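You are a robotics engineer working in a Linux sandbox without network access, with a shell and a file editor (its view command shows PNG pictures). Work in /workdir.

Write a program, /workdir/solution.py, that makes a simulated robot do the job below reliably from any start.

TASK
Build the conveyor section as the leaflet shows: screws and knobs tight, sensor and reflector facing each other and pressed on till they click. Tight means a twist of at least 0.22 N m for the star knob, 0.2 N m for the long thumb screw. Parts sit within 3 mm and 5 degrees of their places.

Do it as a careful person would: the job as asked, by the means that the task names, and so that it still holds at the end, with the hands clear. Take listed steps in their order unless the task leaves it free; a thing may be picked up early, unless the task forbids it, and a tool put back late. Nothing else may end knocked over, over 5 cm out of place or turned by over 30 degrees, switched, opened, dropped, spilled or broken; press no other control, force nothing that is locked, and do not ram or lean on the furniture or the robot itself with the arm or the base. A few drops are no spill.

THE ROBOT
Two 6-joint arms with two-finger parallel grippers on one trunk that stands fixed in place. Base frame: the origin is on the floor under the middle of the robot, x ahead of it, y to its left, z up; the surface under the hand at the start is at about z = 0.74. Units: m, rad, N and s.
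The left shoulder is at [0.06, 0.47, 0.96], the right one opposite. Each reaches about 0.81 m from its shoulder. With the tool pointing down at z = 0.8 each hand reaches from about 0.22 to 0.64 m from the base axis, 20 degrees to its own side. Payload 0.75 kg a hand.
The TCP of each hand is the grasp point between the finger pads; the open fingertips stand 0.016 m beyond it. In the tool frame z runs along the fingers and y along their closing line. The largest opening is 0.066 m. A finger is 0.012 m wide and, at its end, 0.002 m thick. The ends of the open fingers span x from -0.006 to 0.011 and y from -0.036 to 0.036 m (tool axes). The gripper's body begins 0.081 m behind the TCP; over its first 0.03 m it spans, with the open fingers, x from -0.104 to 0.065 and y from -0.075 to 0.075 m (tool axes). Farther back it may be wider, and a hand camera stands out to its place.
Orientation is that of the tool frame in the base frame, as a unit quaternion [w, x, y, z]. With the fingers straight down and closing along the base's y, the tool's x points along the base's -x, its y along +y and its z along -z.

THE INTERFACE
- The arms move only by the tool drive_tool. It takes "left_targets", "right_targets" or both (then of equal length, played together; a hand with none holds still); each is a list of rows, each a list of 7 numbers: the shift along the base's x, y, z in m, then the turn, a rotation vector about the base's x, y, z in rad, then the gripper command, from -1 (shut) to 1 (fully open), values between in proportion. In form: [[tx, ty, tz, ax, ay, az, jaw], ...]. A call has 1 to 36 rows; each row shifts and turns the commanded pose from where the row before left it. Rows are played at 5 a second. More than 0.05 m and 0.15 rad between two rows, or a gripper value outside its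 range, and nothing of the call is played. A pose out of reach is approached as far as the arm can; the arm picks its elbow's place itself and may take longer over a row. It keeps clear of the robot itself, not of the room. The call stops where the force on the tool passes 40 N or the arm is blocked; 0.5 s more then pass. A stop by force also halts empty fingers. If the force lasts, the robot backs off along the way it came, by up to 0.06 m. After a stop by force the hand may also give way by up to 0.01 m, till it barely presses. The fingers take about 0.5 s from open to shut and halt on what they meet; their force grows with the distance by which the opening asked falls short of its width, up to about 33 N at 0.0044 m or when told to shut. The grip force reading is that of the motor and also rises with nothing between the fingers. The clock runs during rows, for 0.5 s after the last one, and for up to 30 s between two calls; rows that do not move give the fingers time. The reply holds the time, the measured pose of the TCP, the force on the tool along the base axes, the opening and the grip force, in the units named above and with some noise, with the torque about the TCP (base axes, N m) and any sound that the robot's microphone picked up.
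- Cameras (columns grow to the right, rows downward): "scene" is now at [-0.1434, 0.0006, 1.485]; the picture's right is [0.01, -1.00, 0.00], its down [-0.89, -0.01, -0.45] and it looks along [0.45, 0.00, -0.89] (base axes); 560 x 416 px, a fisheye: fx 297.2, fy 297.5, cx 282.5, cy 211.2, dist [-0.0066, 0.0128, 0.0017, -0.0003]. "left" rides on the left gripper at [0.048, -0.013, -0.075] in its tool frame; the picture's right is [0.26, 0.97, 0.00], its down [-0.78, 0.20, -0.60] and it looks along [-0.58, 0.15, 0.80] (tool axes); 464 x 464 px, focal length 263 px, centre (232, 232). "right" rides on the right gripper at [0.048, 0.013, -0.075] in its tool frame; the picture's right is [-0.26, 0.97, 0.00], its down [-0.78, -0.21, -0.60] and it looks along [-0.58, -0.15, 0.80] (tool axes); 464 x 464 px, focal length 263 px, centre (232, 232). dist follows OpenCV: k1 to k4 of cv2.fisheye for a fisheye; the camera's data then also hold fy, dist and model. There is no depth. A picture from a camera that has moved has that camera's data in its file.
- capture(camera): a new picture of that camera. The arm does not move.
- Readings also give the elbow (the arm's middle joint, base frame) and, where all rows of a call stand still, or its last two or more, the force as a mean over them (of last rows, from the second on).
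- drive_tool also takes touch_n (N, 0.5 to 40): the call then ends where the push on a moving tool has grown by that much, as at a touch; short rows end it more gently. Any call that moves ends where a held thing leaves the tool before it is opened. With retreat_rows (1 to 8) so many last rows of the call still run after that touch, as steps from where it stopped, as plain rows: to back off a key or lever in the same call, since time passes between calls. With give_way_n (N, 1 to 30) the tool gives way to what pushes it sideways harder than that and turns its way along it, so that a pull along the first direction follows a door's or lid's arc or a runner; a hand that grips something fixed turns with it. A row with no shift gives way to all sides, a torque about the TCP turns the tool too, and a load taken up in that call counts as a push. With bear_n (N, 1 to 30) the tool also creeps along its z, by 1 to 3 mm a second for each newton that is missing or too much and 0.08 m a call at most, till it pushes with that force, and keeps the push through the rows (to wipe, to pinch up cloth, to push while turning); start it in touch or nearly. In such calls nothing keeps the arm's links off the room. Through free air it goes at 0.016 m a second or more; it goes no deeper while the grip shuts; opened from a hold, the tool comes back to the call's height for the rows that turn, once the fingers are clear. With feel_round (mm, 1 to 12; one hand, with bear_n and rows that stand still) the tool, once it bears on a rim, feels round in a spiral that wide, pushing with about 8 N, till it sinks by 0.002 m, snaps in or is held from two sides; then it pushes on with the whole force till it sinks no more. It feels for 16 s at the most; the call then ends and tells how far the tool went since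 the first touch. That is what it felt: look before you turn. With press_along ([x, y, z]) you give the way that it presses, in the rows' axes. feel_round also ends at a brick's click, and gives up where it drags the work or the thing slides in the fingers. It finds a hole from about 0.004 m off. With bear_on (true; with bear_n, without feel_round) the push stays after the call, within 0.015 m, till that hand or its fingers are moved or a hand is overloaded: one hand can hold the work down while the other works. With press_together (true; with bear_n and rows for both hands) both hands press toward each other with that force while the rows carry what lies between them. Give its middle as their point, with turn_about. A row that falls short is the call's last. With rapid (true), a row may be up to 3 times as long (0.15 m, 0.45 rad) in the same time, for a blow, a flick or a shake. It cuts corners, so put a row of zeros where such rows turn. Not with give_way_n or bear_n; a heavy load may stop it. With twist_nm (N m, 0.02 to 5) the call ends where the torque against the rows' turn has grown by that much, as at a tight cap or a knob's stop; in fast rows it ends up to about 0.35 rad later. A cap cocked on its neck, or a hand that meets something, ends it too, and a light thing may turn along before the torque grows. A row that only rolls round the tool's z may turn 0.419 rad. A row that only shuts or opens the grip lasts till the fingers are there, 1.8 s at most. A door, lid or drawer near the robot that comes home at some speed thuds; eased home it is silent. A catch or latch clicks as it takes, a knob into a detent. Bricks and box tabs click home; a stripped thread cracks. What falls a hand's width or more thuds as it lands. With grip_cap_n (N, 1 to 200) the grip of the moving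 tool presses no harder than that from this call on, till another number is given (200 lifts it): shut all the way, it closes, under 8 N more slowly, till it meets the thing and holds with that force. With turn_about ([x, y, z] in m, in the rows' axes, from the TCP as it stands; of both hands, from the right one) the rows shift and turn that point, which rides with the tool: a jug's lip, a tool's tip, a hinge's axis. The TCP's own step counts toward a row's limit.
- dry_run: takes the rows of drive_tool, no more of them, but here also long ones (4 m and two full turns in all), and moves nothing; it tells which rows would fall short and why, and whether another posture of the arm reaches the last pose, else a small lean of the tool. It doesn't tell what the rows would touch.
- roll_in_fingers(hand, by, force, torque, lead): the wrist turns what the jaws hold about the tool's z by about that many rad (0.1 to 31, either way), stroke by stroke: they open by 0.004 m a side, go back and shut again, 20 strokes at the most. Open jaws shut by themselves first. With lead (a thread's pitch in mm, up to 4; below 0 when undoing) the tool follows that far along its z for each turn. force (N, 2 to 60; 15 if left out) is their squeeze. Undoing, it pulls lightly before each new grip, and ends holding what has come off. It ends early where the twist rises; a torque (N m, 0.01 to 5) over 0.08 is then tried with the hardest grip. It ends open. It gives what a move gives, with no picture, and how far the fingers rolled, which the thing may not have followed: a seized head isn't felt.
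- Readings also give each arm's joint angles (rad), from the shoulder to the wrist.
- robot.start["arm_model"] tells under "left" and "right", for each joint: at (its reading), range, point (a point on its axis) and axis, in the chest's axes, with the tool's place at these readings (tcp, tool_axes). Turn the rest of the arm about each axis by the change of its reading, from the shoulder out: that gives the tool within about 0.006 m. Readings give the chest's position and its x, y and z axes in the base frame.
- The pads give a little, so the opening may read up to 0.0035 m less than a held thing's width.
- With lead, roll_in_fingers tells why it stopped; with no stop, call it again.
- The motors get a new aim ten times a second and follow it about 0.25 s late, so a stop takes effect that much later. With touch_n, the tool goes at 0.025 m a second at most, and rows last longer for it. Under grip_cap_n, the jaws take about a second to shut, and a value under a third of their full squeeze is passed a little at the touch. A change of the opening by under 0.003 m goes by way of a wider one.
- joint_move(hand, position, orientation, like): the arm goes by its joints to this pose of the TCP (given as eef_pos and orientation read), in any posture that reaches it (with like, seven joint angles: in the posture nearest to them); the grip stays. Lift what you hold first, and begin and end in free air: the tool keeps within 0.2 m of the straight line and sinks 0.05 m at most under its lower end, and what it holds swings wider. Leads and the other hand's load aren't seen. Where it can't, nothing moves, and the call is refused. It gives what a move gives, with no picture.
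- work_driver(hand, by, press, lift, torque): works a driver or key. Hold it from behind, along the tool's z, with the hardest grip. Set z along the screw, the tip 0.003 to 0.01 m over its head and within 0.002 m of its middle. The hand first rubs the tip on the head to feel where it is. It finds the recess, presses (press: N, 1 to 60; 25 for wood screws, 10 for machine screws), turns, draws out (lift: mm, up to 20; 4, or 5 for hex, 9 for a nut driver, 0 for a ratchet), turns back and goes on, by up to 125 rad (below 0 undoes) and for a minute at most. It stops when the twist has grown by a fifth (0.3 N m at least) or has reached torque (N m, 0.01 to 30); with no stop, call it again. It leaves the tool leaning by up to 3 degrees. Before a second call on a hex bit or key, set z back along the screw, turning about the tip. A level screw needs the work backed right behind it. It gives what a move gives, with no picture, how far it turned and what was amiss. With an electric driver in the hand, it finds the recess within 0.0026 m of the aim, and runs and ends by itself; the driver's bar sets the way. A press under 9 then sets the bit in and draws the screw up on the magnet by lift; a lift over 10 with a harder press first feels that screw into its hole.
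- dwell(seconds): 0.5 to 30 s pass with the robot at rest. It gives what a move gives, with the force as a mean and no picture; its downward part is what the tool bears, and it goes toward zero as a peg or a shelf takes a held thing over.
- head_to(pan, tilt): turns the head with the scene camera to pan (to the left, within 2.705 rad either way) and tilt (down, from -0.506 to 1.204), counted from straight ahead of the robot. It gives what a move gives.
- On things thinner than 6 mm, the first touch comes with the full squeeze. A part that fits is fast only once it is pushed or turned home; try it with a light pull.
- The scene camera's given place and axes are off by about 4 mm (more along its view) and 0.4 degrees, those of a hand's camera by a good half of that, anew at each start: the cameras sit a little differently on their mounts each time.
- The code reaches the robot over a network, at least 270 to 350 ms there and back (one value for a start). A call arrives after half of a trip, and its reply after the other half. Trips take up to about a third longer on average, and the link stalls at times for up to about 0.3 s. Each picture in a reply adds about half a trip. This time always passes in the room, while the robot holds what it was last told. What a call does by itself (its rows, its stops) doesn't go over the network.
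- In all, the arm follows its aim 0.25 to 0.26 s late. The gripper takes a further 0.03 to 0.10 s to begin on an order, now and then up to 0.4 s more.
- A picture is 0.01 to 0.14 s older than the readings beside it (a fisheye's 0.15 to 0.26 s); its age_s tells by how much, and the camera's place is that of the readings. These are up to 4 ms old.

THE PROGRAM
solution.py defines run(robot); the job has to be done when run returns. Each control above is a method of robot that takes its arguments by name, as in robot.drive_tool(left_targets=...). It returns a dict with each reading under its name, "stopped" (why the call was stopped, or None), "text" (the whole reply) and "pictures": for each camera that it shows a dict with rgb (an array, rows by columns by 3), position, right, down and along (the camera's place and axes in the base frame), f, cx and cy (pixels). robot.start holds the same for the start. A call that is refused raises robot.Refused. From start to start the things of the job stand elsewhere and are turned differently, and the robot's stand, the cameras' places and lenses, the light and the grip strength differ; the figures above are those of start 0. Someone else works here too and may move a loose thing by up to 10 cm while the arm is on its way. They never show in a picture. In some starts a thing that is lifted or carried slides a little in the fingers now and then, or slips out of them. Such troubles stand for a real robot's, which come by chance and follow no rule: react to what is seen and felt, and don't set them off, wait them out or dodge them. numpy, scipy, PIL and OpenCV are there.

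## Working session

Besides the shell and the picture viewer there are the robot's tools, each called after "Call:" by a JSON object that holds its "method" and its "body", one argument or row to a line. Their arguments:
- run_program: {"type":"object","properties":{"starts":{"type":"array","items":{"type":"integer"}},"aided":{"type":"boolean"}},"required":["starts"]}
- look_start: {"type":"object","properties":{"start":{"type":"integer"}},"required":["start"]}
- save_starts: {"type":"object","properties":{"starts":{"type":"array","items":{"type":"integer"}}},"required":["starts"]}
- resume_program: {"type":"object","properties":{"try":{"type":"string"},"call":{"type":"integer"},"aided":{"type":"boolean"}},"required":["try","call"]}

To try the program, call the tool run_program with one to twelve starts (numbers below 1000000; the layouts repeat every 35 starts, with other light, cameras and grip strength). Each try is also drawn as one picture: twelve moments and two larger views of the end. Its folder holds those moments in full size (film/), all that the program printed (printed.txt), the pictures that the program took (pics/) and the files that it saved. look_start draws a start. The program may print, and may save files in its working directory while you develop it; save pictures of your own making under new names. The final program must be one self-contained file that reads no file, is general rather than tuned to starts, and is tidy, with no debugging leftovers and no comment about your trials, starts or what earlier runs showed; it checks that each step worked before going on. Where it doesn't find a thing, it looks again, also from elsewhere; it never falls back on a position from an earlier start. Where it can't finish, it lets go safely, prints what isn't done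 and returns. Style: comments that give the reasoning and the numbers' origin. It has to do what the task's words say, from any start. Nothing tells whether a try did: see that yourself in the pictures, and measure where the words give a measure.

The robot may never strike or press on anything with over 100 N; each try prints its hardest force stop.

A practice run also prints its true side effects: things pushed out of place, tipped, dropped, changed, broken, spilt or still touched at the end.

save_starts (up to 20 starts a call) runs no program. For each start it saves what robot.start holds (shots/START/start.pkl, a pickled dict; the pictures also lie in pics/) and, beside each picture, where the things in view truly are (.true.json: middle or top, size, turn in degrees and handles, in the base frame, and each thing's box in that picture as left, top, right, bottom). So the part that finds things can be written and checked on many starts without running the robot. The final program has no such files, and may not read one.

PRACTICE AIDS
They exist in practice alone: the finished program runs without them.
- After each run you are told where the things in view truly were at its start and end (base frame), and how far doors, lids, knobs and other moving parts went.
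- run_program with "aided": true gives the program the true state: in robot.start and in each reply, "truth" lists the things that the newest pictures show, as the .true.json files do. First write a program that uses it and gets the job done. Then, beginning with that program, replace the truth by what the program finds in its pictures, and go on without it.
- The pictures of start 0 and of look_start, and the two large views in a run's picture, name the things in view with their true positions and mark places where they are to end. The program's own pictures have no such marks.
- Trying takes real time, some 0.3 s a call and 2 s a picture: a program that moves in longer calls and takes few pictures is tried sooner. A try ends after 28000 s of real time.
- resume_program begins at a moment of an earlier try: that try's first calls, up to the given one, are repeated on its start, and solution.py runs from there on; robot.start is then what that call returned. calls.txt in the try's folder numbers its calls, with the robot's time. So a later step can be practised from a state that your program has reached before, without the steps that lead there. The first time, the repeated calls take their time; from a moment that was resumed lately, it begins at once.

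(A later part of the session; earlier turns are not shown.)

```bash
cd /workdir; cat src/p3_parts.py src/p4_robot.py
```

```text
# ---------------------------------------------------------------- the parts
# Sizes (mm) were measured by fitting these outlines to close hand-camera pictures.

SLOTS = [-148 + 50 * k for k in range(6)]  # along the frame, whose x points to the end plate
WALL_Y, WALL_TOP, AXLE_Z = 77, 56, 45.3
GUIDE_PIN, STUD, SENSOR_PIN = -123, -23, 77
STUD_TOP, SENSOR_PIN_TOP = 88, 90
PLATE_TOP, HOLE_X, HOLE_Y = 42, 157, 36


def frame_shape():
    s = Shape(5)
    for m in (-1, 1):
        inner, outer, back = m * 65.8, m * 88, m * 80  # a wall's two faces, and the back of its slots
        s.box((-173, inner, 7.5), (173, outer, 41.3))
        s.box((-173, back, 39), (127, outer, WALL_TOP))
        s.path((173, outer, 7.5), (-173, outer, 7.5), (-173, outer, WALL_TOP), (127, outer, WALL_TOP),
               (127, outer, 41.3), (173, outer, 41.3), (173, outer, 7.5))
        s.path((127, inner, 7.5), (-173, inner, 7.5), (-173, inner, WALL_TOP), (-173, outer, WALL_TOP))
        s.path((127, inner, 41.3), (127, inner, WALL_TOP), (127, outer, WALL_TOP))
        ends = [-173] + [x + e * 7.5 for x in SLOTS for e in (-1, 1)] + [127]
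        for a, b in zip(ends[::2], ends[1::2]):
            s.path((a, inner, WALL_TOP), (b, inner, WALL_TOP))
            s.box((a, inner, 39), (b, outer, WALL_TOP))
            s.box((max(a - 2.8, -173), inner, 39), (min(b + 2.8, 127), outer, 52))
        for x in SLOTS:
            s.path((x - 7.5, back, WALL_TOP), (x + 7.5, back, WALL_TOP))
            s.path((x - 4.7, inner, 41.3), (x + 4.7, inner, 41.3))
            for e in (-1, 1):
                s.path((x + e * 7.5, back, WALL_TOP), (x + e * 7.5, inner, WALL_TOP),
                       (x + e * 4.7, inner, 52), (x + e * 4.7, inner, 41.3))
                s.path((x + e * 4.7, inner, 52), (x + e * 4.7, back, 52))
        for x, top, radius in ((GUIDE_PIN, 76.5, 3.75), (STUD, STUD_TOP, 3.6), (SENSOR_PIN, SENSOR_PIN_TOP, 3.75)):
            s.rod((x, m * WALL_Y, WALL_TOP), top - WALL_TOP - 0.8, radius)
            s.ring((x, m * WALL_Y, top - 0.5), radius - 0.3)
        s.ring((HOLE_X, m * HOLE_Y, PLATE_TOP), 4)
    for x in (-155, -23):  # cross members
        s.box((x - 12, -66, 9), (x + 12, 66, 25.5))
        for e in (-12, 12):
            for z in (9, 25.5):
                s.path((x + e, -66, z), (x + e, 66, z))
    s.box((127, -67, 9), (173, 67, PLATE_TOP))
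    s.path((127, -66, PLATE_TOP), (127, 66, PLATE_TOP))
    s.path((173, -88, PLATE_TOP), (173, 88, PLATE_TOP))
    return s


def roller_shape(half=61, radius=14, axle=3.6, end=78):
    s = Shape(3)
    s.rod((-half, 0, 0), 2 * half, radius, axis=0, rims=(0, 1))
    s.rod((-end, 0, 0), end - half, axle, axis=0, rims=(0,))
    s.rod((half, 0, 0), end - half, axle, axis=0, rims=(1,))
    return s


def rail_shape(half=146, width=11, height=22, hole=4.5):
    s = Shape(4)
    s.box((-half, -width, 0), (half, width, height), edges=True)
    for x in (-100, 0, 100):
        s.ring((x, 0, height), hole)
    return s


def stop_shape(front=-22, wall=-14, back=14, base=8, half=55.8, top=44, hole=4.3, pad=-26, low=15, high=39, side=51):
    """The end stop, with its origin under the middle between its holes and its bumper toward -x."""
    s = Shape(3)
    profile = [(front, 0), (front, top), (wall, top), (wall, base), (back, base), (back, 0)]
    s.box((front, -half, 0), (wall, half, top))
    s.box((front, -half, 0), (back, half, base))
    s.box((pad, -side, low), (front + 1, side, high))
    for m in (-1, 1):
        s.path(*[(x, m * half, z) for x, z in profile + profile[:1]])
        s.ring((0, m * HOLE_Y, base), hole)
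    for x, z in profile:
        s.path((x, -half, z), (x, half, z))
    s.path((pad, -side, high), (pad, -side, low), (pad, side, low), (pad, side, high))
    return s


def screw_shape(thread=16, neck=57, length=71, core=3.8, shank=6.9, head=12.6):
    """The thumb screw, standing on its tip."""
    s = Shape(2)
    s.rod((0, 0, 0), thread, core, rims=(0,))
    s.rod((0, 0, thread), neck - thread, shank, rims=(0,))
    s.rod((0, 0, neck), length - neck, head, rims=(0, 1))
    return s


def knob_shape(hub=8.7, under=15.4, rim=22.8, top=25, mean=16.96, lobe=2.36, face=0.88, recess=0.32):
    """The star knob, with one of its five lobes toward x. Its top face and recess are smaller stars."""
    s = Shape(3)
    s.rod((0, 0, 0), under, hub, rims=(0,))
    turn = np.linspace(0, 2 * math.pi, 51)
    star = (mean + lobe * np.cos(5 * turn))[:, None] * np.c_[np.cos(turn), np.sin(turn)]
    for outline, z in ((star, under), (star, rim), (star * face, top), (star[::2] * recess, top)):
        s.path(*[(x, y, z) for x, y in outline])
    for size, low, high in ((1, under, rim), (face, rim, top)):
        s.rod((0, 0, low), high - low, size * (mean - lobe) - 0.3, outline=False)
        for tip in star[:50:10]:
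            s.rod((*size * (tip - 6 * unit(tip)), low), high - low, size * 5.8, outline=False)
    return s


def eye_shape(socket=10, under=14, half=9.7, wide=11.5, top=39.4, tip=8.8, tail=-6.1, wing=7.4):
    """The light sensor or its reflector, facing x like the white arrow on its top."""
    s = Shape(2)
    s.rod((0, 0, 0), under, socket, rims=(0,))
    s.box((-half, -wide, under), (half, wide, top), edges=True)
    s.path((tip, 0, top), (tail, wing, top), (tail, -wing, top), (tip, 0, top))
    return s


FRAME = frame_shape()
PAD = np.array([3, 0, 10]) * MM  # the middle of the finger pads in the tool frame


class Kind:
    """A kind of part: how it looks, lies and is gripped.

    rest: its pose when it lies on the table at x = y = yaw = 0.
    turns: how many like poses it has in a full turn on the table.
    grips: (point between the pads in mm, yaw of the tool in degrees, width in mm, cost), in the part's axes.
    leans: the tool's allowed leans about its closing line, in degrees from the part's -z."""

    def __init__(self, name, shape, rest, turns, grips, leans):
        self.name, self.shape, self.rest, self.turns = name, shape, rest, turns
        self.grasps = []  # (the tool's pose in the part's frame, width, cost)
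        for point, yaw, width, cost in grips:
            for lean in leans:
                R = rot(EZ * yaw * DEG) @ DOWN @ rot(EY * lean * DEG)
                self.grasps.append((pose(R, np.array(point) * MM - R @ PAD), width * MM, cost))

    def lying(self, x, y, yaw):
        """Its pose on the table with its middle over x, y."""
        T = flat(0, 0, yaw) @ self.rest
        return shifted(T, np.r_[[x, y] - carry(T, self.shape.middle)[:2], 0])


LEANS = range(-42, 43, 6)
ROLLER = Kind("roller", roller_shape(), at(z=14), 2, [((0, 0, 0), yaw, 28, 0) for yaw in (0, 180)], LEANS)
RAIL = Kind("guide rail", rail_shape(), at(), 2,
            [((x, 0, 14), yaw, 22, abs(x) / 100) for yaw in (0, 180) for x in (-40, -20, 0, 20, 40)], LEANS)
STOP = Kind("end stop", stop_shape(), at(), 1, [((-20, 0, 33), yaw, 12, 0) for yaw in (90, 270)], LEANS)
# The screw lies on its head's rim and its tip. It is gripped by the head with the camera on the tip's side.
SCREW = Kind("thumb screw", screw_shape(), at(z=3.5, R=rot(EY * 82 * DEG)), 1, [((0, 0, 64), 0, 25, 0)],
             range(-106, -39, 6))
# The knob is gripped with its axis on the tool's, so that the wrist alone can turn it.
KNOB = Kind("star knob", knob_shape(), at(), 5,
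            [(rot(EZ * yaw * DEG) @ (-2.5, 0, 19.5), yaw, 35, 0) for yaw in range(0, 360, 30)], LEANS)
EYE_GRIPS = [((0, 0, 30), yaw, 24, 0) for yaw in (0, 180)] + [((0, 0, 34), yaw, 21, 0.3) for yaw in (90, 270)]
SENSOR = Kind("light sensor", eye_shape(), at(), 1, EYE_GRIPS, LEANS)
REFLECTOR = Kind("reflector", SENSOR.shape, at(), 1, EYE_GRIPS, LEANS)


class Thing:
    """Something on the bench. seat is its pose on the frame, once it is fitted there."""

    def __init__(self, kind, T):
        self.kind, self.shape, self.T, self.seat = kind, kind.shape, T, None

    @property
    def centre(self):
        return carry(self.T, self.shape.middle)


# ---------------------------------------------------------------- the arms

OPEN = 0.066
PLANAR = [0, 1, 5]  # the parts of a nudge that keep a thing flat on the table
UNEXPLAINED = np.linalg.inv(spread(0.4, (0.25, 0.25, 0.1)))  # what is left of a frame sighting after calibration


class Trouble(Exception):
    """A step has failed; its caller tries again or reports it."""


def finger_lines(width):
    """The straight edges of both fingers in the tool frame, fitted to hand-camera pictures at six openings."""
    s = Shape(3)
    for m in (-1, 1):
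        y = width / MM / 2 + 0.12
        s.path((8.3, m * y, 15.9), (-1.9, m * y, 15.9), (-25.3, m * (y + 6.4), -50))
        s.path((8.3, m * (y + 1), 15.9), (15.25, m * (y + 17.5), -20))
    return s


def finger_solids(width):
    """Corner points (tool frame) of each finger's wedge and of the block that carries it."""
    wedge = [(8.3, 0, 15.9), (-1.9, 0, 15.9), (8.3, 1, 15.9), (-30, 7.7, -63), (21, 31, -50), (21, 5, -50), (-30, 40, -63)]
    block = [(x, y, z) for y in (6, 48) for x, z in ((20, -41), (28, -47), (33, -54), (33, -60), (20, -66), (-12, -70))]
    return [(np.array(corners) * MM + (0, width / 2, 0)) * (1, m, 1) for m in (-1, 1) for corners in (wedge, block)]


class Arm:
    """One arm. Its joints read a few degrees off, sag and stick; this class takes and gives true poses."""

    def __init__(self, rig, side):
        self.rig, self.side = rig, side
        self.offset = np.zeros(6)  # true joint angles less their readings
        m = SIGN[side]
        self.told_shoulder = np.array([0.06, 0.47 * m, 0.96])
        self.shoulder = self.told_shoulder.copy()  # where it must be for the true joint angles to fit
        self.told_mount = at(47.7, -12.67 * m, -75.25, rot(EZ * (90 - 14.866 * m) * DEG) @ rot(EX * -36.664 * DEG))
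        self.mount = self.told_mount  # the camera's true pose in the tool frame
        self.mount_score = 0.4
        self.aim = None  # the joint angles that the commanded pose stands for
        self.jaw = 1.0
        self.held = None  # the pose of a held part in the tool frame
        self.trim = np.zeros((6, 2))  # per joint: corrections to the modelled sag and friction
        self.trim_spread = np.tile(np.diag([4e-3, 2e-3]) ** 2, (6, 1, 1))

    # -- what is read

    def reading(self, name):
        return np.array(self.rig.last[f"{self.side}_{name}"], float)

    def told_joints(self):
        """Joint readings, sharpened with the TCP reading, which has one more decimal."""
        m = -SIGN[self.side]
        q = self.reading("joint angles")[[0, 1, 3, 4, 5, 6]] * (m, 1, 1, m, 1, m)
        T, J = forward(self.told_shoulder, q)
        w, x, y, z = self.reading("orientation")
        told = pose(Rotation.from_quat([x, y, z, w]).as_matrix(), self.reading("eef_pos"))
        scale = np.repeat([1 / 5e-5, 1 / 6e-4], 3)
        A = np.vstack([J * scale[:, None], np.eye(6) / 4e-4])
        return q + np.linalg.lstsq(A, np.r_[gap(told, T) * scale, np.zeros(6)], rcond=None)[0]

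    def joints(self):
        return self.told_joints() + self.offset

    def tool(self):
        return forward(self.shoulder, self.joints())[0]

    def stretch(self, T):
        """Distance from shoulder to wrist; the straight arm has 0.606 m."""
        return norm(T[:3, 3] - HAND * T[:3, 2] - self.shoulder)

    def azimuth(self, point):
        return math.atan2(point[1] - self.shoulder[1], point[0] - self.shoulder[0])

    def width(self):
        return float(self.reading("gripper_width"))

    def look(self):
        view = View(self.rig.robot.capture(camera=self.side)["pictures"][self.side])
        view.told_joints = inverse(self.told_shoulder, view.T @ inv(self.told_mount))
        view.side, view.width = self.side, self.width()
        self.place_view(view)
        for solid in finger_solids(view.width):
            corners = view.pixels(carry(view.tool, solid)).clip(-2000, 2500)
            cv2.fillConvexPoly(view.blind, cv2.convexHull(corners.astype(np.int32)), 1)
        view.blind = cv2.dilate(view.blind, np.ones((7, 7), np.uint8))
        return view

    def place_view(self, view):
        view.tool = forward(self.shoulder, view.told_joints + self.offset)[0]
        view.T = view.tool @ self.mount

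    def find_mount(self, view):
        """Finds how the camera sits on the hand from where the fingers appear in its picture."""
        lines, blind = finger_lines(view.width), view.blind
        view.blind, view.T = np.zeros_like(blind), self.told_mount
        grid = np.arange(-3, 3.1, 0.75) * MM
        slides = np.array([(x, y, z) for x in grid for y in grid for z in grid[::2] * 1.3])
        best = slides[np.argmax(view.agreement(lines.points + slides[:, None], lines.tangents))]
        eye = self.told_mount[:3, 3]
        lines.points = lines.points - eye  # so that the fit turns about the camera
        found = fit(view, lines, pose(p=eye + best), spread(1.7, 0.2), pose(p=eye), (5, 3, 2, 1.5, 1.0, 1.0))
        if found.score > self.mount_score:
            self.mount, self.mount_score = inv(found.T @ pose(p=-eye)) @ self.told_mount, found.score
        view.blind = blind
        self.place_view(view)

    # -- moving

    def lag(self, q, way):
        """How far the aim must lie beyond q for the joints to get there going this way (-1 to 1 each).
        Sag and friction are from slow to-and-fro moves at three reaches."""
        T = forward(self.shoulder, q)[0]
        out = norm((T[:3, 3] - 0.12 * T[:3, 2] - self.shoulder)[:2])
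        sag = np.array([0, -0.041 * out, -0.0085, 0, 0, 0])
        friction = np.array([0.002 + 0.007 * out, 0.029 * out, 0.0085, 0.0015, 0.001, 0.0035])
        return sag + self.trim[:, 0] + way * (friction + self.trim[:, 1])

    def learn_lag(self, before, way):
        """A Kalman step on the trims from where the joints came to rest in free air."""
        q = self.told_joints()
        way = np.where(np.abs(q - before) > 0.002, np.where(np.abs(way) == 1, way, np.sign(q - before)), way)
        surprise = self.aim - q - self.lag(q + self.offset, way)
        self.trim_spread += np.diag([0.7e-3, 0.2e-3]) ** 2
        for j in np.flatnonzero(np.abs(way) == 1):
            h = np.array([1, way[j]])
            gain = self.trim_spread[j] @ h / (h @ self.trim_spread[j] @ h + 0.003 ** 2)
            self.trim[j] += gain * np.clip(surprise[j], -0.02, 0.02)
            self.trim_spread[j] -= np.outer(gain, h @ self.trim_spread[j])

    def reset_aim(self, q=None):
        """In free air: makes the commanded pose known again, by a joint move to about where the arm is."""
        q = self.joints() if q is None else q
        self.aim = q - self.offset + self.lag(q, 0)
        T = forward(self.told_shoulder, self.aim)[0]
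        x, y, z, w = Rotation.from_matrix(T[:3, :3]).as_quat()
        m = -SIGN[self.side]
        like = np.insert(self.aim * (m, 1, 1, m, 1, m), 2, 0)
        self.rig.call("joint_move", hand=self.side, position=T[:3, 3].tolist(), orientation=[w, x, y, z],
                      like=like.tolist())

    def rows(self, path):
        """Rows that lead through these true joint angles, with sag and friction allowed for."""
        rows, last, way = [], self.joints(), np.zeros(6)
        for q in path:
            # A joint that need not move is aimed at the middle of its friction, where it stays put.
            moving = np.abs(q - last) > 0.0012
            way = np.where(moving, np.sign(q - last), way)
            last = np.where(moving, q, last)
            aim = q - self.offset + self.lag(q, way)
            step = gap(forward(self.told_shoulder, aim)[0], forward(self.told_shoulder, self.aim)[0])
            count = math.ceil(max(norm(step[:3]) / 0.049, norm(step[3:]) / 0.147, 1))
            rows += [[*(step / count).tolist(), self.jaw]] * count
            self.aim = aim
        return rows, way

    def play(self, rows, **options):
        """Plays rows and tells why they were stopped, if they were."""
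        for k in range(0, len(rows), 36):
            stopped = self.rig.call("drive_tool", **{self.side + "_targets": rows[k:k + 36]}, **options)["stopped"]
            if stopped:
                self.aim = self.told_joints()
                return stopped
        return None

    def follow(self, path, free=True, **options):
        before = self.told_joints()
        rows, way = self.rows(path)
        stopped = self.play(rows, **options)
        if free and not stopped:
            self.learn_lag(before, way)
        return stopped

    def line(self, start, goal, speed):
        """Joint angles along a straight line of the tool, easing in and out."""
        d = gap(goal, start)
        count = math.ceil(max(norm(d[:3]) / (speed * 0.2), norm(d[3:]) / 0.1, 1))
        return [inverse(self.shoulder, nudged(start, d * s)) for s in ease(count)]

    def move(self, goal, speed=0.12, **options):
        return self.follow(self.line(self.tool(), goal, speed), **options)

    def settle(self, goal, within=0.8 * MM, tries=4):
        """Corrects a short way until the TCP reads close to the goal."""
        for _ in range(tries):
            error = gap(goal, self.tool())
            if norm(error[:3]) < within and norm(error[3:]) < 0.5 * DEG:
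                break
            self.move(goal)

    def travel(self, goal, height):
        """Up to a clear height, across by the joints (which cannot leave their ranges), and down."""
        start = self.tool()
        over = [shifted(T, EZ * max(height - T[2, 3], 0)) for T in (start, goal)]
        path = self.line(start, over[0], 0.15) if over[0][2, 3] - start[2, 3] > 0.003 else []
        a, b = (inverse(self.shoulder, T) for T in over)
        count = math.ceil(max(norm(over[1][:3, 3] - over[0][:3, 3]) / 0.04, np.abs(b - a).max() / 0.125, 1))
        for s in ease(count):
            q = a + (b - a) * s
            T = forward(self.shoulder, q)[0]
            short = over[0][2, 3] * (1 - s) + over[1][2, 3] * s - T[2, 3]
            path.append(inverse(self.shoulder, shifted(T, EZ * short)) if short > 0 else q)
        if over[1][2, 3] - goal[2, 3] > 0.003:
            path += self.line(over[1], goal, 0.15)
        stopped = self.follow(path)
        if stopped:
            raise Trouble(f"the {self.side} arm was stopped on its way ({stopped})")

    def grip(self, width, **options):
        self.jaw = float(np.clip(2 * width / OPEN - 1, -1, 1))
        self.play([[0] * 6 + [self.jaw]], **options)
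        return self.width()


def ease(count):
    """Shares of a move at the end of each row: full rows in the middle, shorter ones at both ends."""
    steps = np.ones(count) if count < 3 else np.r_[0.5, np.ones(count - 1), 0.4, 0.1]
    return np.cumsum(steps) / steps.sum()


class Rig:
    """Both arms, and a least-squares estimate of their errors from all sightings of the frame.
    Each arm has nine unknowns (six joint offsets and its shoulder's place); the frame has three
    for each spell in which it stood still."""

    def __init__(self, robot):
        self.robot, self.last = robot, robot.start
        self.arms = {side: Arm(self, side) for side in SIGN}
        self.spells, self.sightings = [], []
        self.doubt = None

    def call(self, name, **arguments):
        self.last = getattr(self.robot, name)(**arguments)
        return self.last

    @property
    def frame(self):
        return self.spells[-1]["pose"]

    def frame_moved(self, shift, turn, to=None):
        """Begins a new spell: the frame is now within these deviations of the given pose, or of its last."""
        self.spells.append(dict(pose=self.frame if to is None else to, expected=to,
                                weight=np.diag(np.array([shift, shift, turn]) ** -2)))
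        self.solve()

    def effects(self, arm, told_joints, spell):
        """The camera's pose, and how the unknowns nudge the frame as seen by it against its estimate."""
        tool, J = forward(arm.shoulder, told_joints + arm.offset)
        lever = np.eye(6)
        lever[:3, 3:] = np.cross(np.eye(3), self.spells[spell]["pose"][:3, 3] - tool[:3, 3]).T
        H, k = np.zeros((6, 18 + 3 * len(self.spells))), 9 * (arm.side == "right")
        H[:, k:k + 9] = np.c_[lever @ J, np.eye(6, 3)]
        H[PLANAR, 18 + 3 * spell + np.arange(3)] = -1
        return tool @ arm.mount, H

    def frame_prior(self, view):
        H = self.effects(self.arms[view.side], view.told_joints, len(self.spells) - 1)[1]
        return np.linalg.inv(H @ self.doubt @ H.T + UNEXPLAINED)

    def absorb(self, view, found):
        weight = found.sureness @ np.linalg.inv(np.eye(6) + UNEXPLAINED @ found.sureness)
        self.sightings.append((self.arms[view.side], view.told_joints, len(self.spells) - 1,
                               inv(view.T) @ found.T, weight))
        self.solve()
        self.arms[view.side].place_view(view)

    def solve(self):
        unknowns = np.eye(18 + 3 * len(self.spells))
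        for _ in range(4):
            terms = []  # (residual, its derivative by the unknowns, weight)
            for k, arm in zip((0, 9), self.arms.values()):
                # Seen in practice: the wrist joints read off by degrees, the others by under one,
                # and in front of the shoulder the TCP still lies within a few millimetres of its reading.
                terms.append((arm.offset, unknowns[k:k + 6], np.diag((np.array([1, 0.6, 0.7, 3, 3, 3]) * DEG) ** -2)))
                ahead = pose(DOWN, (0.45, arm.told_shoulder[1], 0.8))
                T, J = forward(arm.shoulder, inverse(arm.told_shoulder, ahead) + arm.offset)
                terms.append((gap(T, ahead)[:3], np.c_[J[:3], np.eye(3)] @ unknowns[k:k + 9], np.eye(3) / 0.005 ** 2))
            for k, spell in enumerate(self.spells):
                H, expected = unknowns[18 + 3 * k:21 + 3 * k], spell["expected"]
                if expected is None:
                    H, expected = H - unknowns[15 + 3 * k:18 + 3 * k], self.spells[k - 1]["pose"]
                terms.append((gap(spell["pose"], expected)[PLANAR], H, spell["weight"]))
            for arm, told_joints, k, seen, weight in self.sightings:
                camera, H = self.effects(arm, told_joints, k)
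                terms.append((gap(camera @ seen, self.spells[k]["pose"]), H, weight))
            self.doubt = np.linalg.inv(sum(H.T @ W @ H for _, H, W in terms))
            step = -self.doubt @ sum(H.T @ W @ r for r, H, W in terms)
            for k, arm in zip((0, 9), self.arms.values()):
                arm.offset, arm.shoulder = arm.offset + step[k:k + 6], arm.shoulder + step[k + 6:k + 9]
            for spell, (x, y, turn) in zip(self.spells, step[18:].reshape(-1, 3)):
                spell["pose"] = nudged(spell["pose"], np.array([x, y, 0, 0, 0, turn]))
            if np.abs(step).max() < 2e-4:
                break
```

```bash
cd /workdir; cat src/p5_see.py src/p6_handle.py
```

```text
# ---------------------------------------------------------------- looking

def viewpoint(arm, point, distance, yaw=0.0, lean=0.0, tip=0.0):
    """A tool pose that shows the point above the fingers in the picture. The tool leans away
    from the shoulder at least by lean, and further if it cannot reach otherwise."""
    for lean in np.arange(lean, 60 * DEG, 3 * DEG):
        R = rot(EZ * arm.azimuth(point)) @ rot(EY * -lean) @ rot(EX * tip) @ rot(EZ * yaw) @ DOWN
        sight = unit([-0.27, 0.1 * SIGN[arm.side], 1])
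        T = pose(R, point - R @ (sight * distance + arm.mount[:3, 3]))
        if arm.stretch(T) < 0.585:
            break
    return T


def park(arm):
    arm.travel(pose(rot(EZ * 0.5 * SIGN[arm.side]) @ DOWN, (0.3, 0.6 * SIGN[arm.side], 1.0)), 1.0)


def sight_frame(rig, view):
    """Finds the frame in a hand picture and feeds it to the filter. Gives its pose as seen, or None."""
    prior = rig.frame_prior(view)
    deviation = np.sqrt(np.diag(np.linalg.inv(prior)))
    if deviation[3:5].max() > 0.7 * DEG:
        starts = search_aim(view, FRAME, rig.frame)
    elif deviation[:2].max() > 2.5 * MM:
        starts = search(view, FRAME, rig.frame, 2.5 * deviation[:2].max(), np.linspace(-2.5, 2.5, 9) * deviation[5])
    else:
        starts = [rig.frame]
    fits = [fit(view, FRAME, T, prior, rig.frame, (8, 6, 4, 3, 2, 1.5, 1.5)) for T in starts]
    found = max(fits, key=lambda f: f.score, default=Fit(None))
    rig.note("frame", view, found, None)
    if found.score < 0.48 or found.count < 80:  # true fits score 0.53 to 0.85, false ones under 0.45
        return None
    seen = inv(view.T) @ found.T
    rig.absorb(view, found)
    return view.T @ seen


def calibrate(rig, arm):
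    """Looks at the frame from several sides, which shows how far each joint reads off."""
    good = 0
    for yaw, lean, tip, distance in ((0, 15, 0, 0.32), (-55, 25, 15, 0.27), (55, 5, -15, 0.27), (0, 0, 0, 0.22),
                                     (30, 25, 0, 0.3), (-30, 10, 0, 0.3), (0, 30, 0, 0.35)):
        centre = carry(rig.frame, (0, 0, 0.04))
        arm.travel(viewpoint(arm, centre, distance, yaw * DEG, lean * DEG, tip * DEG), 0.9)
        view = arm.look()
        arm.find_mount(view)
        good += sight_frame(rig, view) is not None
        if good == 4:
            return
    raise Trouble(f"the {arm.side} hand camera could not make out the frame")


# ---------------------------------------------------------------- picking and placing

@lru_cache(maxsize=None)
def hand_points(width_mm):
    """Points on the fingers, and a coarser grid on the gripper's body and camera, in the tool frame."""
    fingers = []
    for m in (-1, 1):
        for z in np.arange(16, -64, -5.0):
            back = 16 - z
            for x, y in ((8.3 + 0.25 * back, 0), (8.3 + 0.2 * back, 1 + 0.46 * back),
                         (-2 - 0.36 * back, 0.1 * back), (-2 - 0.3 * back, 1 + 0.46 * back)):
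                fingers.append((x, m * (width_mm / 2 + y), z))
        fingers += [(x, m * (width_mm / 2 + y), z) for y in (8, 20, 33, 46) for x, z in ((22, -43), (33, -56))]
    xs, ys = np.linspace(-104, 65, 13), np.linspace(-75, 75, 11)
    body = [(x, y, z) for x in xs for y in ys for z in (-81, -110, -140)
            if z == -81 or x in xs[[0, -1]] or y in ys[[0, -1]]]
    body += [(x, y, -68) for x in (38, 52) for y in (-30, -15, 0, 15, 30)]
    return np.array(fingers) * MM, np.array(body) * MM


def clearance(points, solids):
    """The least distance of the points from the table and the solids (shape, pose), up to 3 cm."""
    least = min(points[:, 2].min() - TABLE, 0.03)
    for shape, T in solids:
        local = carry(inv(T), points)
        near = ((local > shape.bounds[0] - least) & (local < shape.bounds[1] + least)).all(1)
        if near.any():
            least = min(least, shape.distance(local[near]).min())
    return least


def hand_clearance(T, width, solids):
    """How far the hand at T stays from the solids; its body has to keep 6 mm more than its fingers."""
    fingers, body = hand_points(round(width / MM))
    return min(clearance(carry(T, fingers), solids), clearance(carry(T, body), solids) - 0.006)


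def strain(arm, T):
    """How awkward a tool pose is for the arm, or None if it cannot take it."""
    reach = arm.stretch(T)
    if not 0.22 < reach < 0.598:
        return None
    q = inverse(arm.shoulder, T)
    if (q < JOINT_LOW + 0.15).any() or (q > JOINT_HIGH - 0.15).any() or abs(q[3]) > 1.9 or q[4] < 0.25:
        return None
    return (angle_between(T[:3, 2], -EZ) / 0.6) ** 2 + (max(reach - 0.57, 0) / 0.025) ** 2 + (q[5] / 4) ** 2


def raised(T, height):
    return shifted(T, EZ * height)


class Bench:
    """The things on the table, and the picking and placing of them."""

    SPARE = 0.012  # how much wider than a part the fingers come down

    def __init__(self, rig):
        self.rig, self.things = rig, []
        self.busy = None  # the arm that is out over the table

    def solids(self, without=None):
        for thing in self.things:
            if thing.seat is not None:
                thing.T = self.rig.frame @ thing.seat
        return [(FRAME, self.rig.frame)] + [(t.shape, t.T) for t in self.things if t is not without]

    def use(self, arm):
        """Only one arm is out over the table at a time."""
        if self.busy not in (None, arm):
            park(self.busy)
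        self.busy = arm

    def look(self, arm, without=None):
        view = arm.look()
        view.screens = self.solids(without)
        return view

    # -- choosing grasps

    def likenesses(self, thing):
        """The thing's pose, and for a roller the like ones turned about its axis."""
        if thing.kind is ROLLER:
            return spins(flat(*thing.T[:2, 3], heading(thing.T), thing.T[2, 3]), EX, range(-42, 43, 6))
        return [thing.T]

    def best_pose(self, arm, poses, grasp, width, solids, rise):
        """Of several like poses of a part the one that is easiest with this grasp: (cost, pose) or None."""
        options = []
        for T in poses:
            costs = [strain(arm, raised(T @ grasp, up)) for up in (0, rise)]
            if None not in costs:
                options.append((max(costs), T))
        for cost, T in sorted(options, key=lambda o: o[0]):
            room = min(hand_clearance(raised(T @ grasp, up), width + self.SPARE, solids) for up in (0, 0.015, 0.04))
            if room > 1.5 * MM:
                return cost + max(0.0, 1 - room / 0.005), T
        return None

    def plan(self, thing, goals, arms, solids=None):
        """The easiest way to take a thing to one of the goal poses in one grip: (cost, arm, pose, grasp) or None."""
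        solids, best = self.solids(thing) if solids is None else solids, None
        for arm in arms:
            for grasp, width, extra in thing.kind.grasps:
                start = self.best_pose(arm, self.likenesses(thing), grasp, width, solids, 0.04)
                if start and (best is None or start[0] + extra < best[0]):
                    end = self.best_pose(arm, goals, grasp, width, solids, 0.03)
                    if end and (best is None or start[0] + end[0] + extra < best[0]):
                        best = (start[0] + end[0] + extra, arm, inv(thing.T) @ start[1] @ grasp, width)
        return best

    # -- seeing a part closely

    def locate(self, view, thing, span, turns):
        """Fits a lying part near where it is thought to be; tells whether it is there."""
        loose = thing.kind is SCREW  # it may rest on its tip or on its shoulder
        prior = spread((span / MM, span / MM, 1.5 if loose else 0.7), (2, 2, 20) if loose else (0.3, 0.3, 20))
        fits = [fit(view, thing.shape, T, prior) for T in search(view, thing.shape, thing.T, span, turns, 6)]
        found = max(fits, key=lambda f: f.score, default=Fit(None))
        self.rig.note(thing.kind.name, view, found, thing)
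        if found.score < 0.4:
            return False
        thing.T = found.T
        return True

    def inspect(self, arm, thing, span=0.014):
        """Looks at a lying part from above, to learn just how it lies."""
        size = norm(thing.shape.bounds[1] - thing.shape.bounds[0])
        arm.jaw = 1.0
        arm.travel(viewpoint(arm, thing.centre, 0.17 + 0.3 * size), CLEAR)
        turns = np.arange(0, 360 / thing.kind.turns, 8) if size < 0.1 else np.arange(-6, 7, 2)
        return self.locate(self.look(arm, thing), thing, span, turns * DEG)

    def see_held(self, arm, thing):
        """Measures how a part sits in the fingers. It is centred between the pads, but can slide and swing."""
        view = self.look(arm, thing)
        expected = view.tool @ arm.held
        pads = carry(view.tool, PAD)
        lever = np.eye(6)
        lever[:3, 3:] = -np.cross(np.eye(3), expected[:3, 3] - pads).T
        prior = lever.T @ spread((1, 0.5, 0.4), (0.3, 0.5, 1), view.tool[:3, :3]) @ lever
        found = fit(view, thing.shape, expected, prior, reaches=(10, 7, 5, 3, 2, 1.5, 1.5))
        thing.T = expected
        self.rig.note("held " + thing.kind.name, view, found, thing)
        if found.score > 0.35:
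            thing.T, arm.held = found.T, inv(view.tool) @ found.T
        view.screens = view.screens + [(thing.shape, thing.T)]
        return view

    # -- picking

    def pick(self, arm, thing, grasp, width):
        arm.jaw = float(np.clip(2 * (width + self.SPARE) / OPEN - 1, -1, 1))
        top = carry(thing.T, thing.shape.skin)[:, 2].max()
        rise = top + 0.008 - carry(thing.T @ grasp, (3 * MM, 0, 0.016))[2]
        arm.travel(raised(thing.T @ grasp, rise), CLEAR)
        if not self.locate(self.look(arm, thing), thing, 0.003, [0]):
            raise Trouble(f"the {thing.kind.name} is no longer where it was")
        arm.settle(raised(thing.T @ grasp, rise))
        if arm.move(thing.T @ grasp, speed=0.05):
            raise Trouble(f"the fingers met something on the way down to the {thing.kind.name}")
        arm.settle(thing.T @ grasp, 1.5 * MM, 1)
        before = arm.tool()
        reading = arm.grip(0)
        held = inv(before) @ thing.T
        held[1, 3] -= carry(held, carry(grasp, PAD))[1]
        arm.held = held
        say("  grip %.1f of %.1f" % (reading / MM, width / MM), mmdeg(gap(before, thing.T @ grasp)), mmdeg(gap(arm.tool(), before)))
        if abs(reading + 0.0015 - width) > 0.005:
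            raise Trouble(f"the grip on the {thing.kind.name} closed to {reading / MM:.0f} mm")
        thing.seat = None
        arm.move(raised(arm.tool(), 0.03), speed=0.06)
        if arm.width() < reading - 0.004:
            raise Trouble(f"the {thing.kind.name} slipped out of the fingers")
        self.see_held(arm, thing)

    # -- placing

    def carry_over(self, arm, thing, goal, rise):
        """Brings the held part to just over its goal, clear of what lies on the way."""
        hang = arm.tool()[2, 3] - carry(arm.tool() @ arm.held, thing.shape.skin)[:, 2].min()
        hang = max(hang, (goal @ inv(arm.held))[2, 3] - carry(goal, thing.shape.skin)[:, 2].min())
        arm.travel(raised(goal @ inv(arm.held), rise), CLEAR - 0.016 + max(hang, 0.016))

    def lower(self, arm, goal, press=0.002, touch=5.0):
        """Lowers the tool until it touches or is just past the goal; tells how far above it the tool ends."""
        stopped = arm.move(raised(goal, -press), speed=0.02, free=False, touch_n=touch)
        error = gap(arm.tool(), goal)
        say("  lower", stopped, mmdeg(error), arm.reading("wrist_force"))
        return error[2]

    def let_go(self, arm, width, rise=0.04):
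        arm.grip(min(width + self.SPARE, OPEN))
        arm.held = None
        arm.move(raised(arm.tool(), rise), speed=0.06, free=False)
        arm.reset_aim()


CLEAR = TABLE + 0.125  # a TCP this high passes over the frame's pins


def spins(T, axis, degrees):
    return [T @ pose(rot(axis * d * DEG)) for d in degrees]
```

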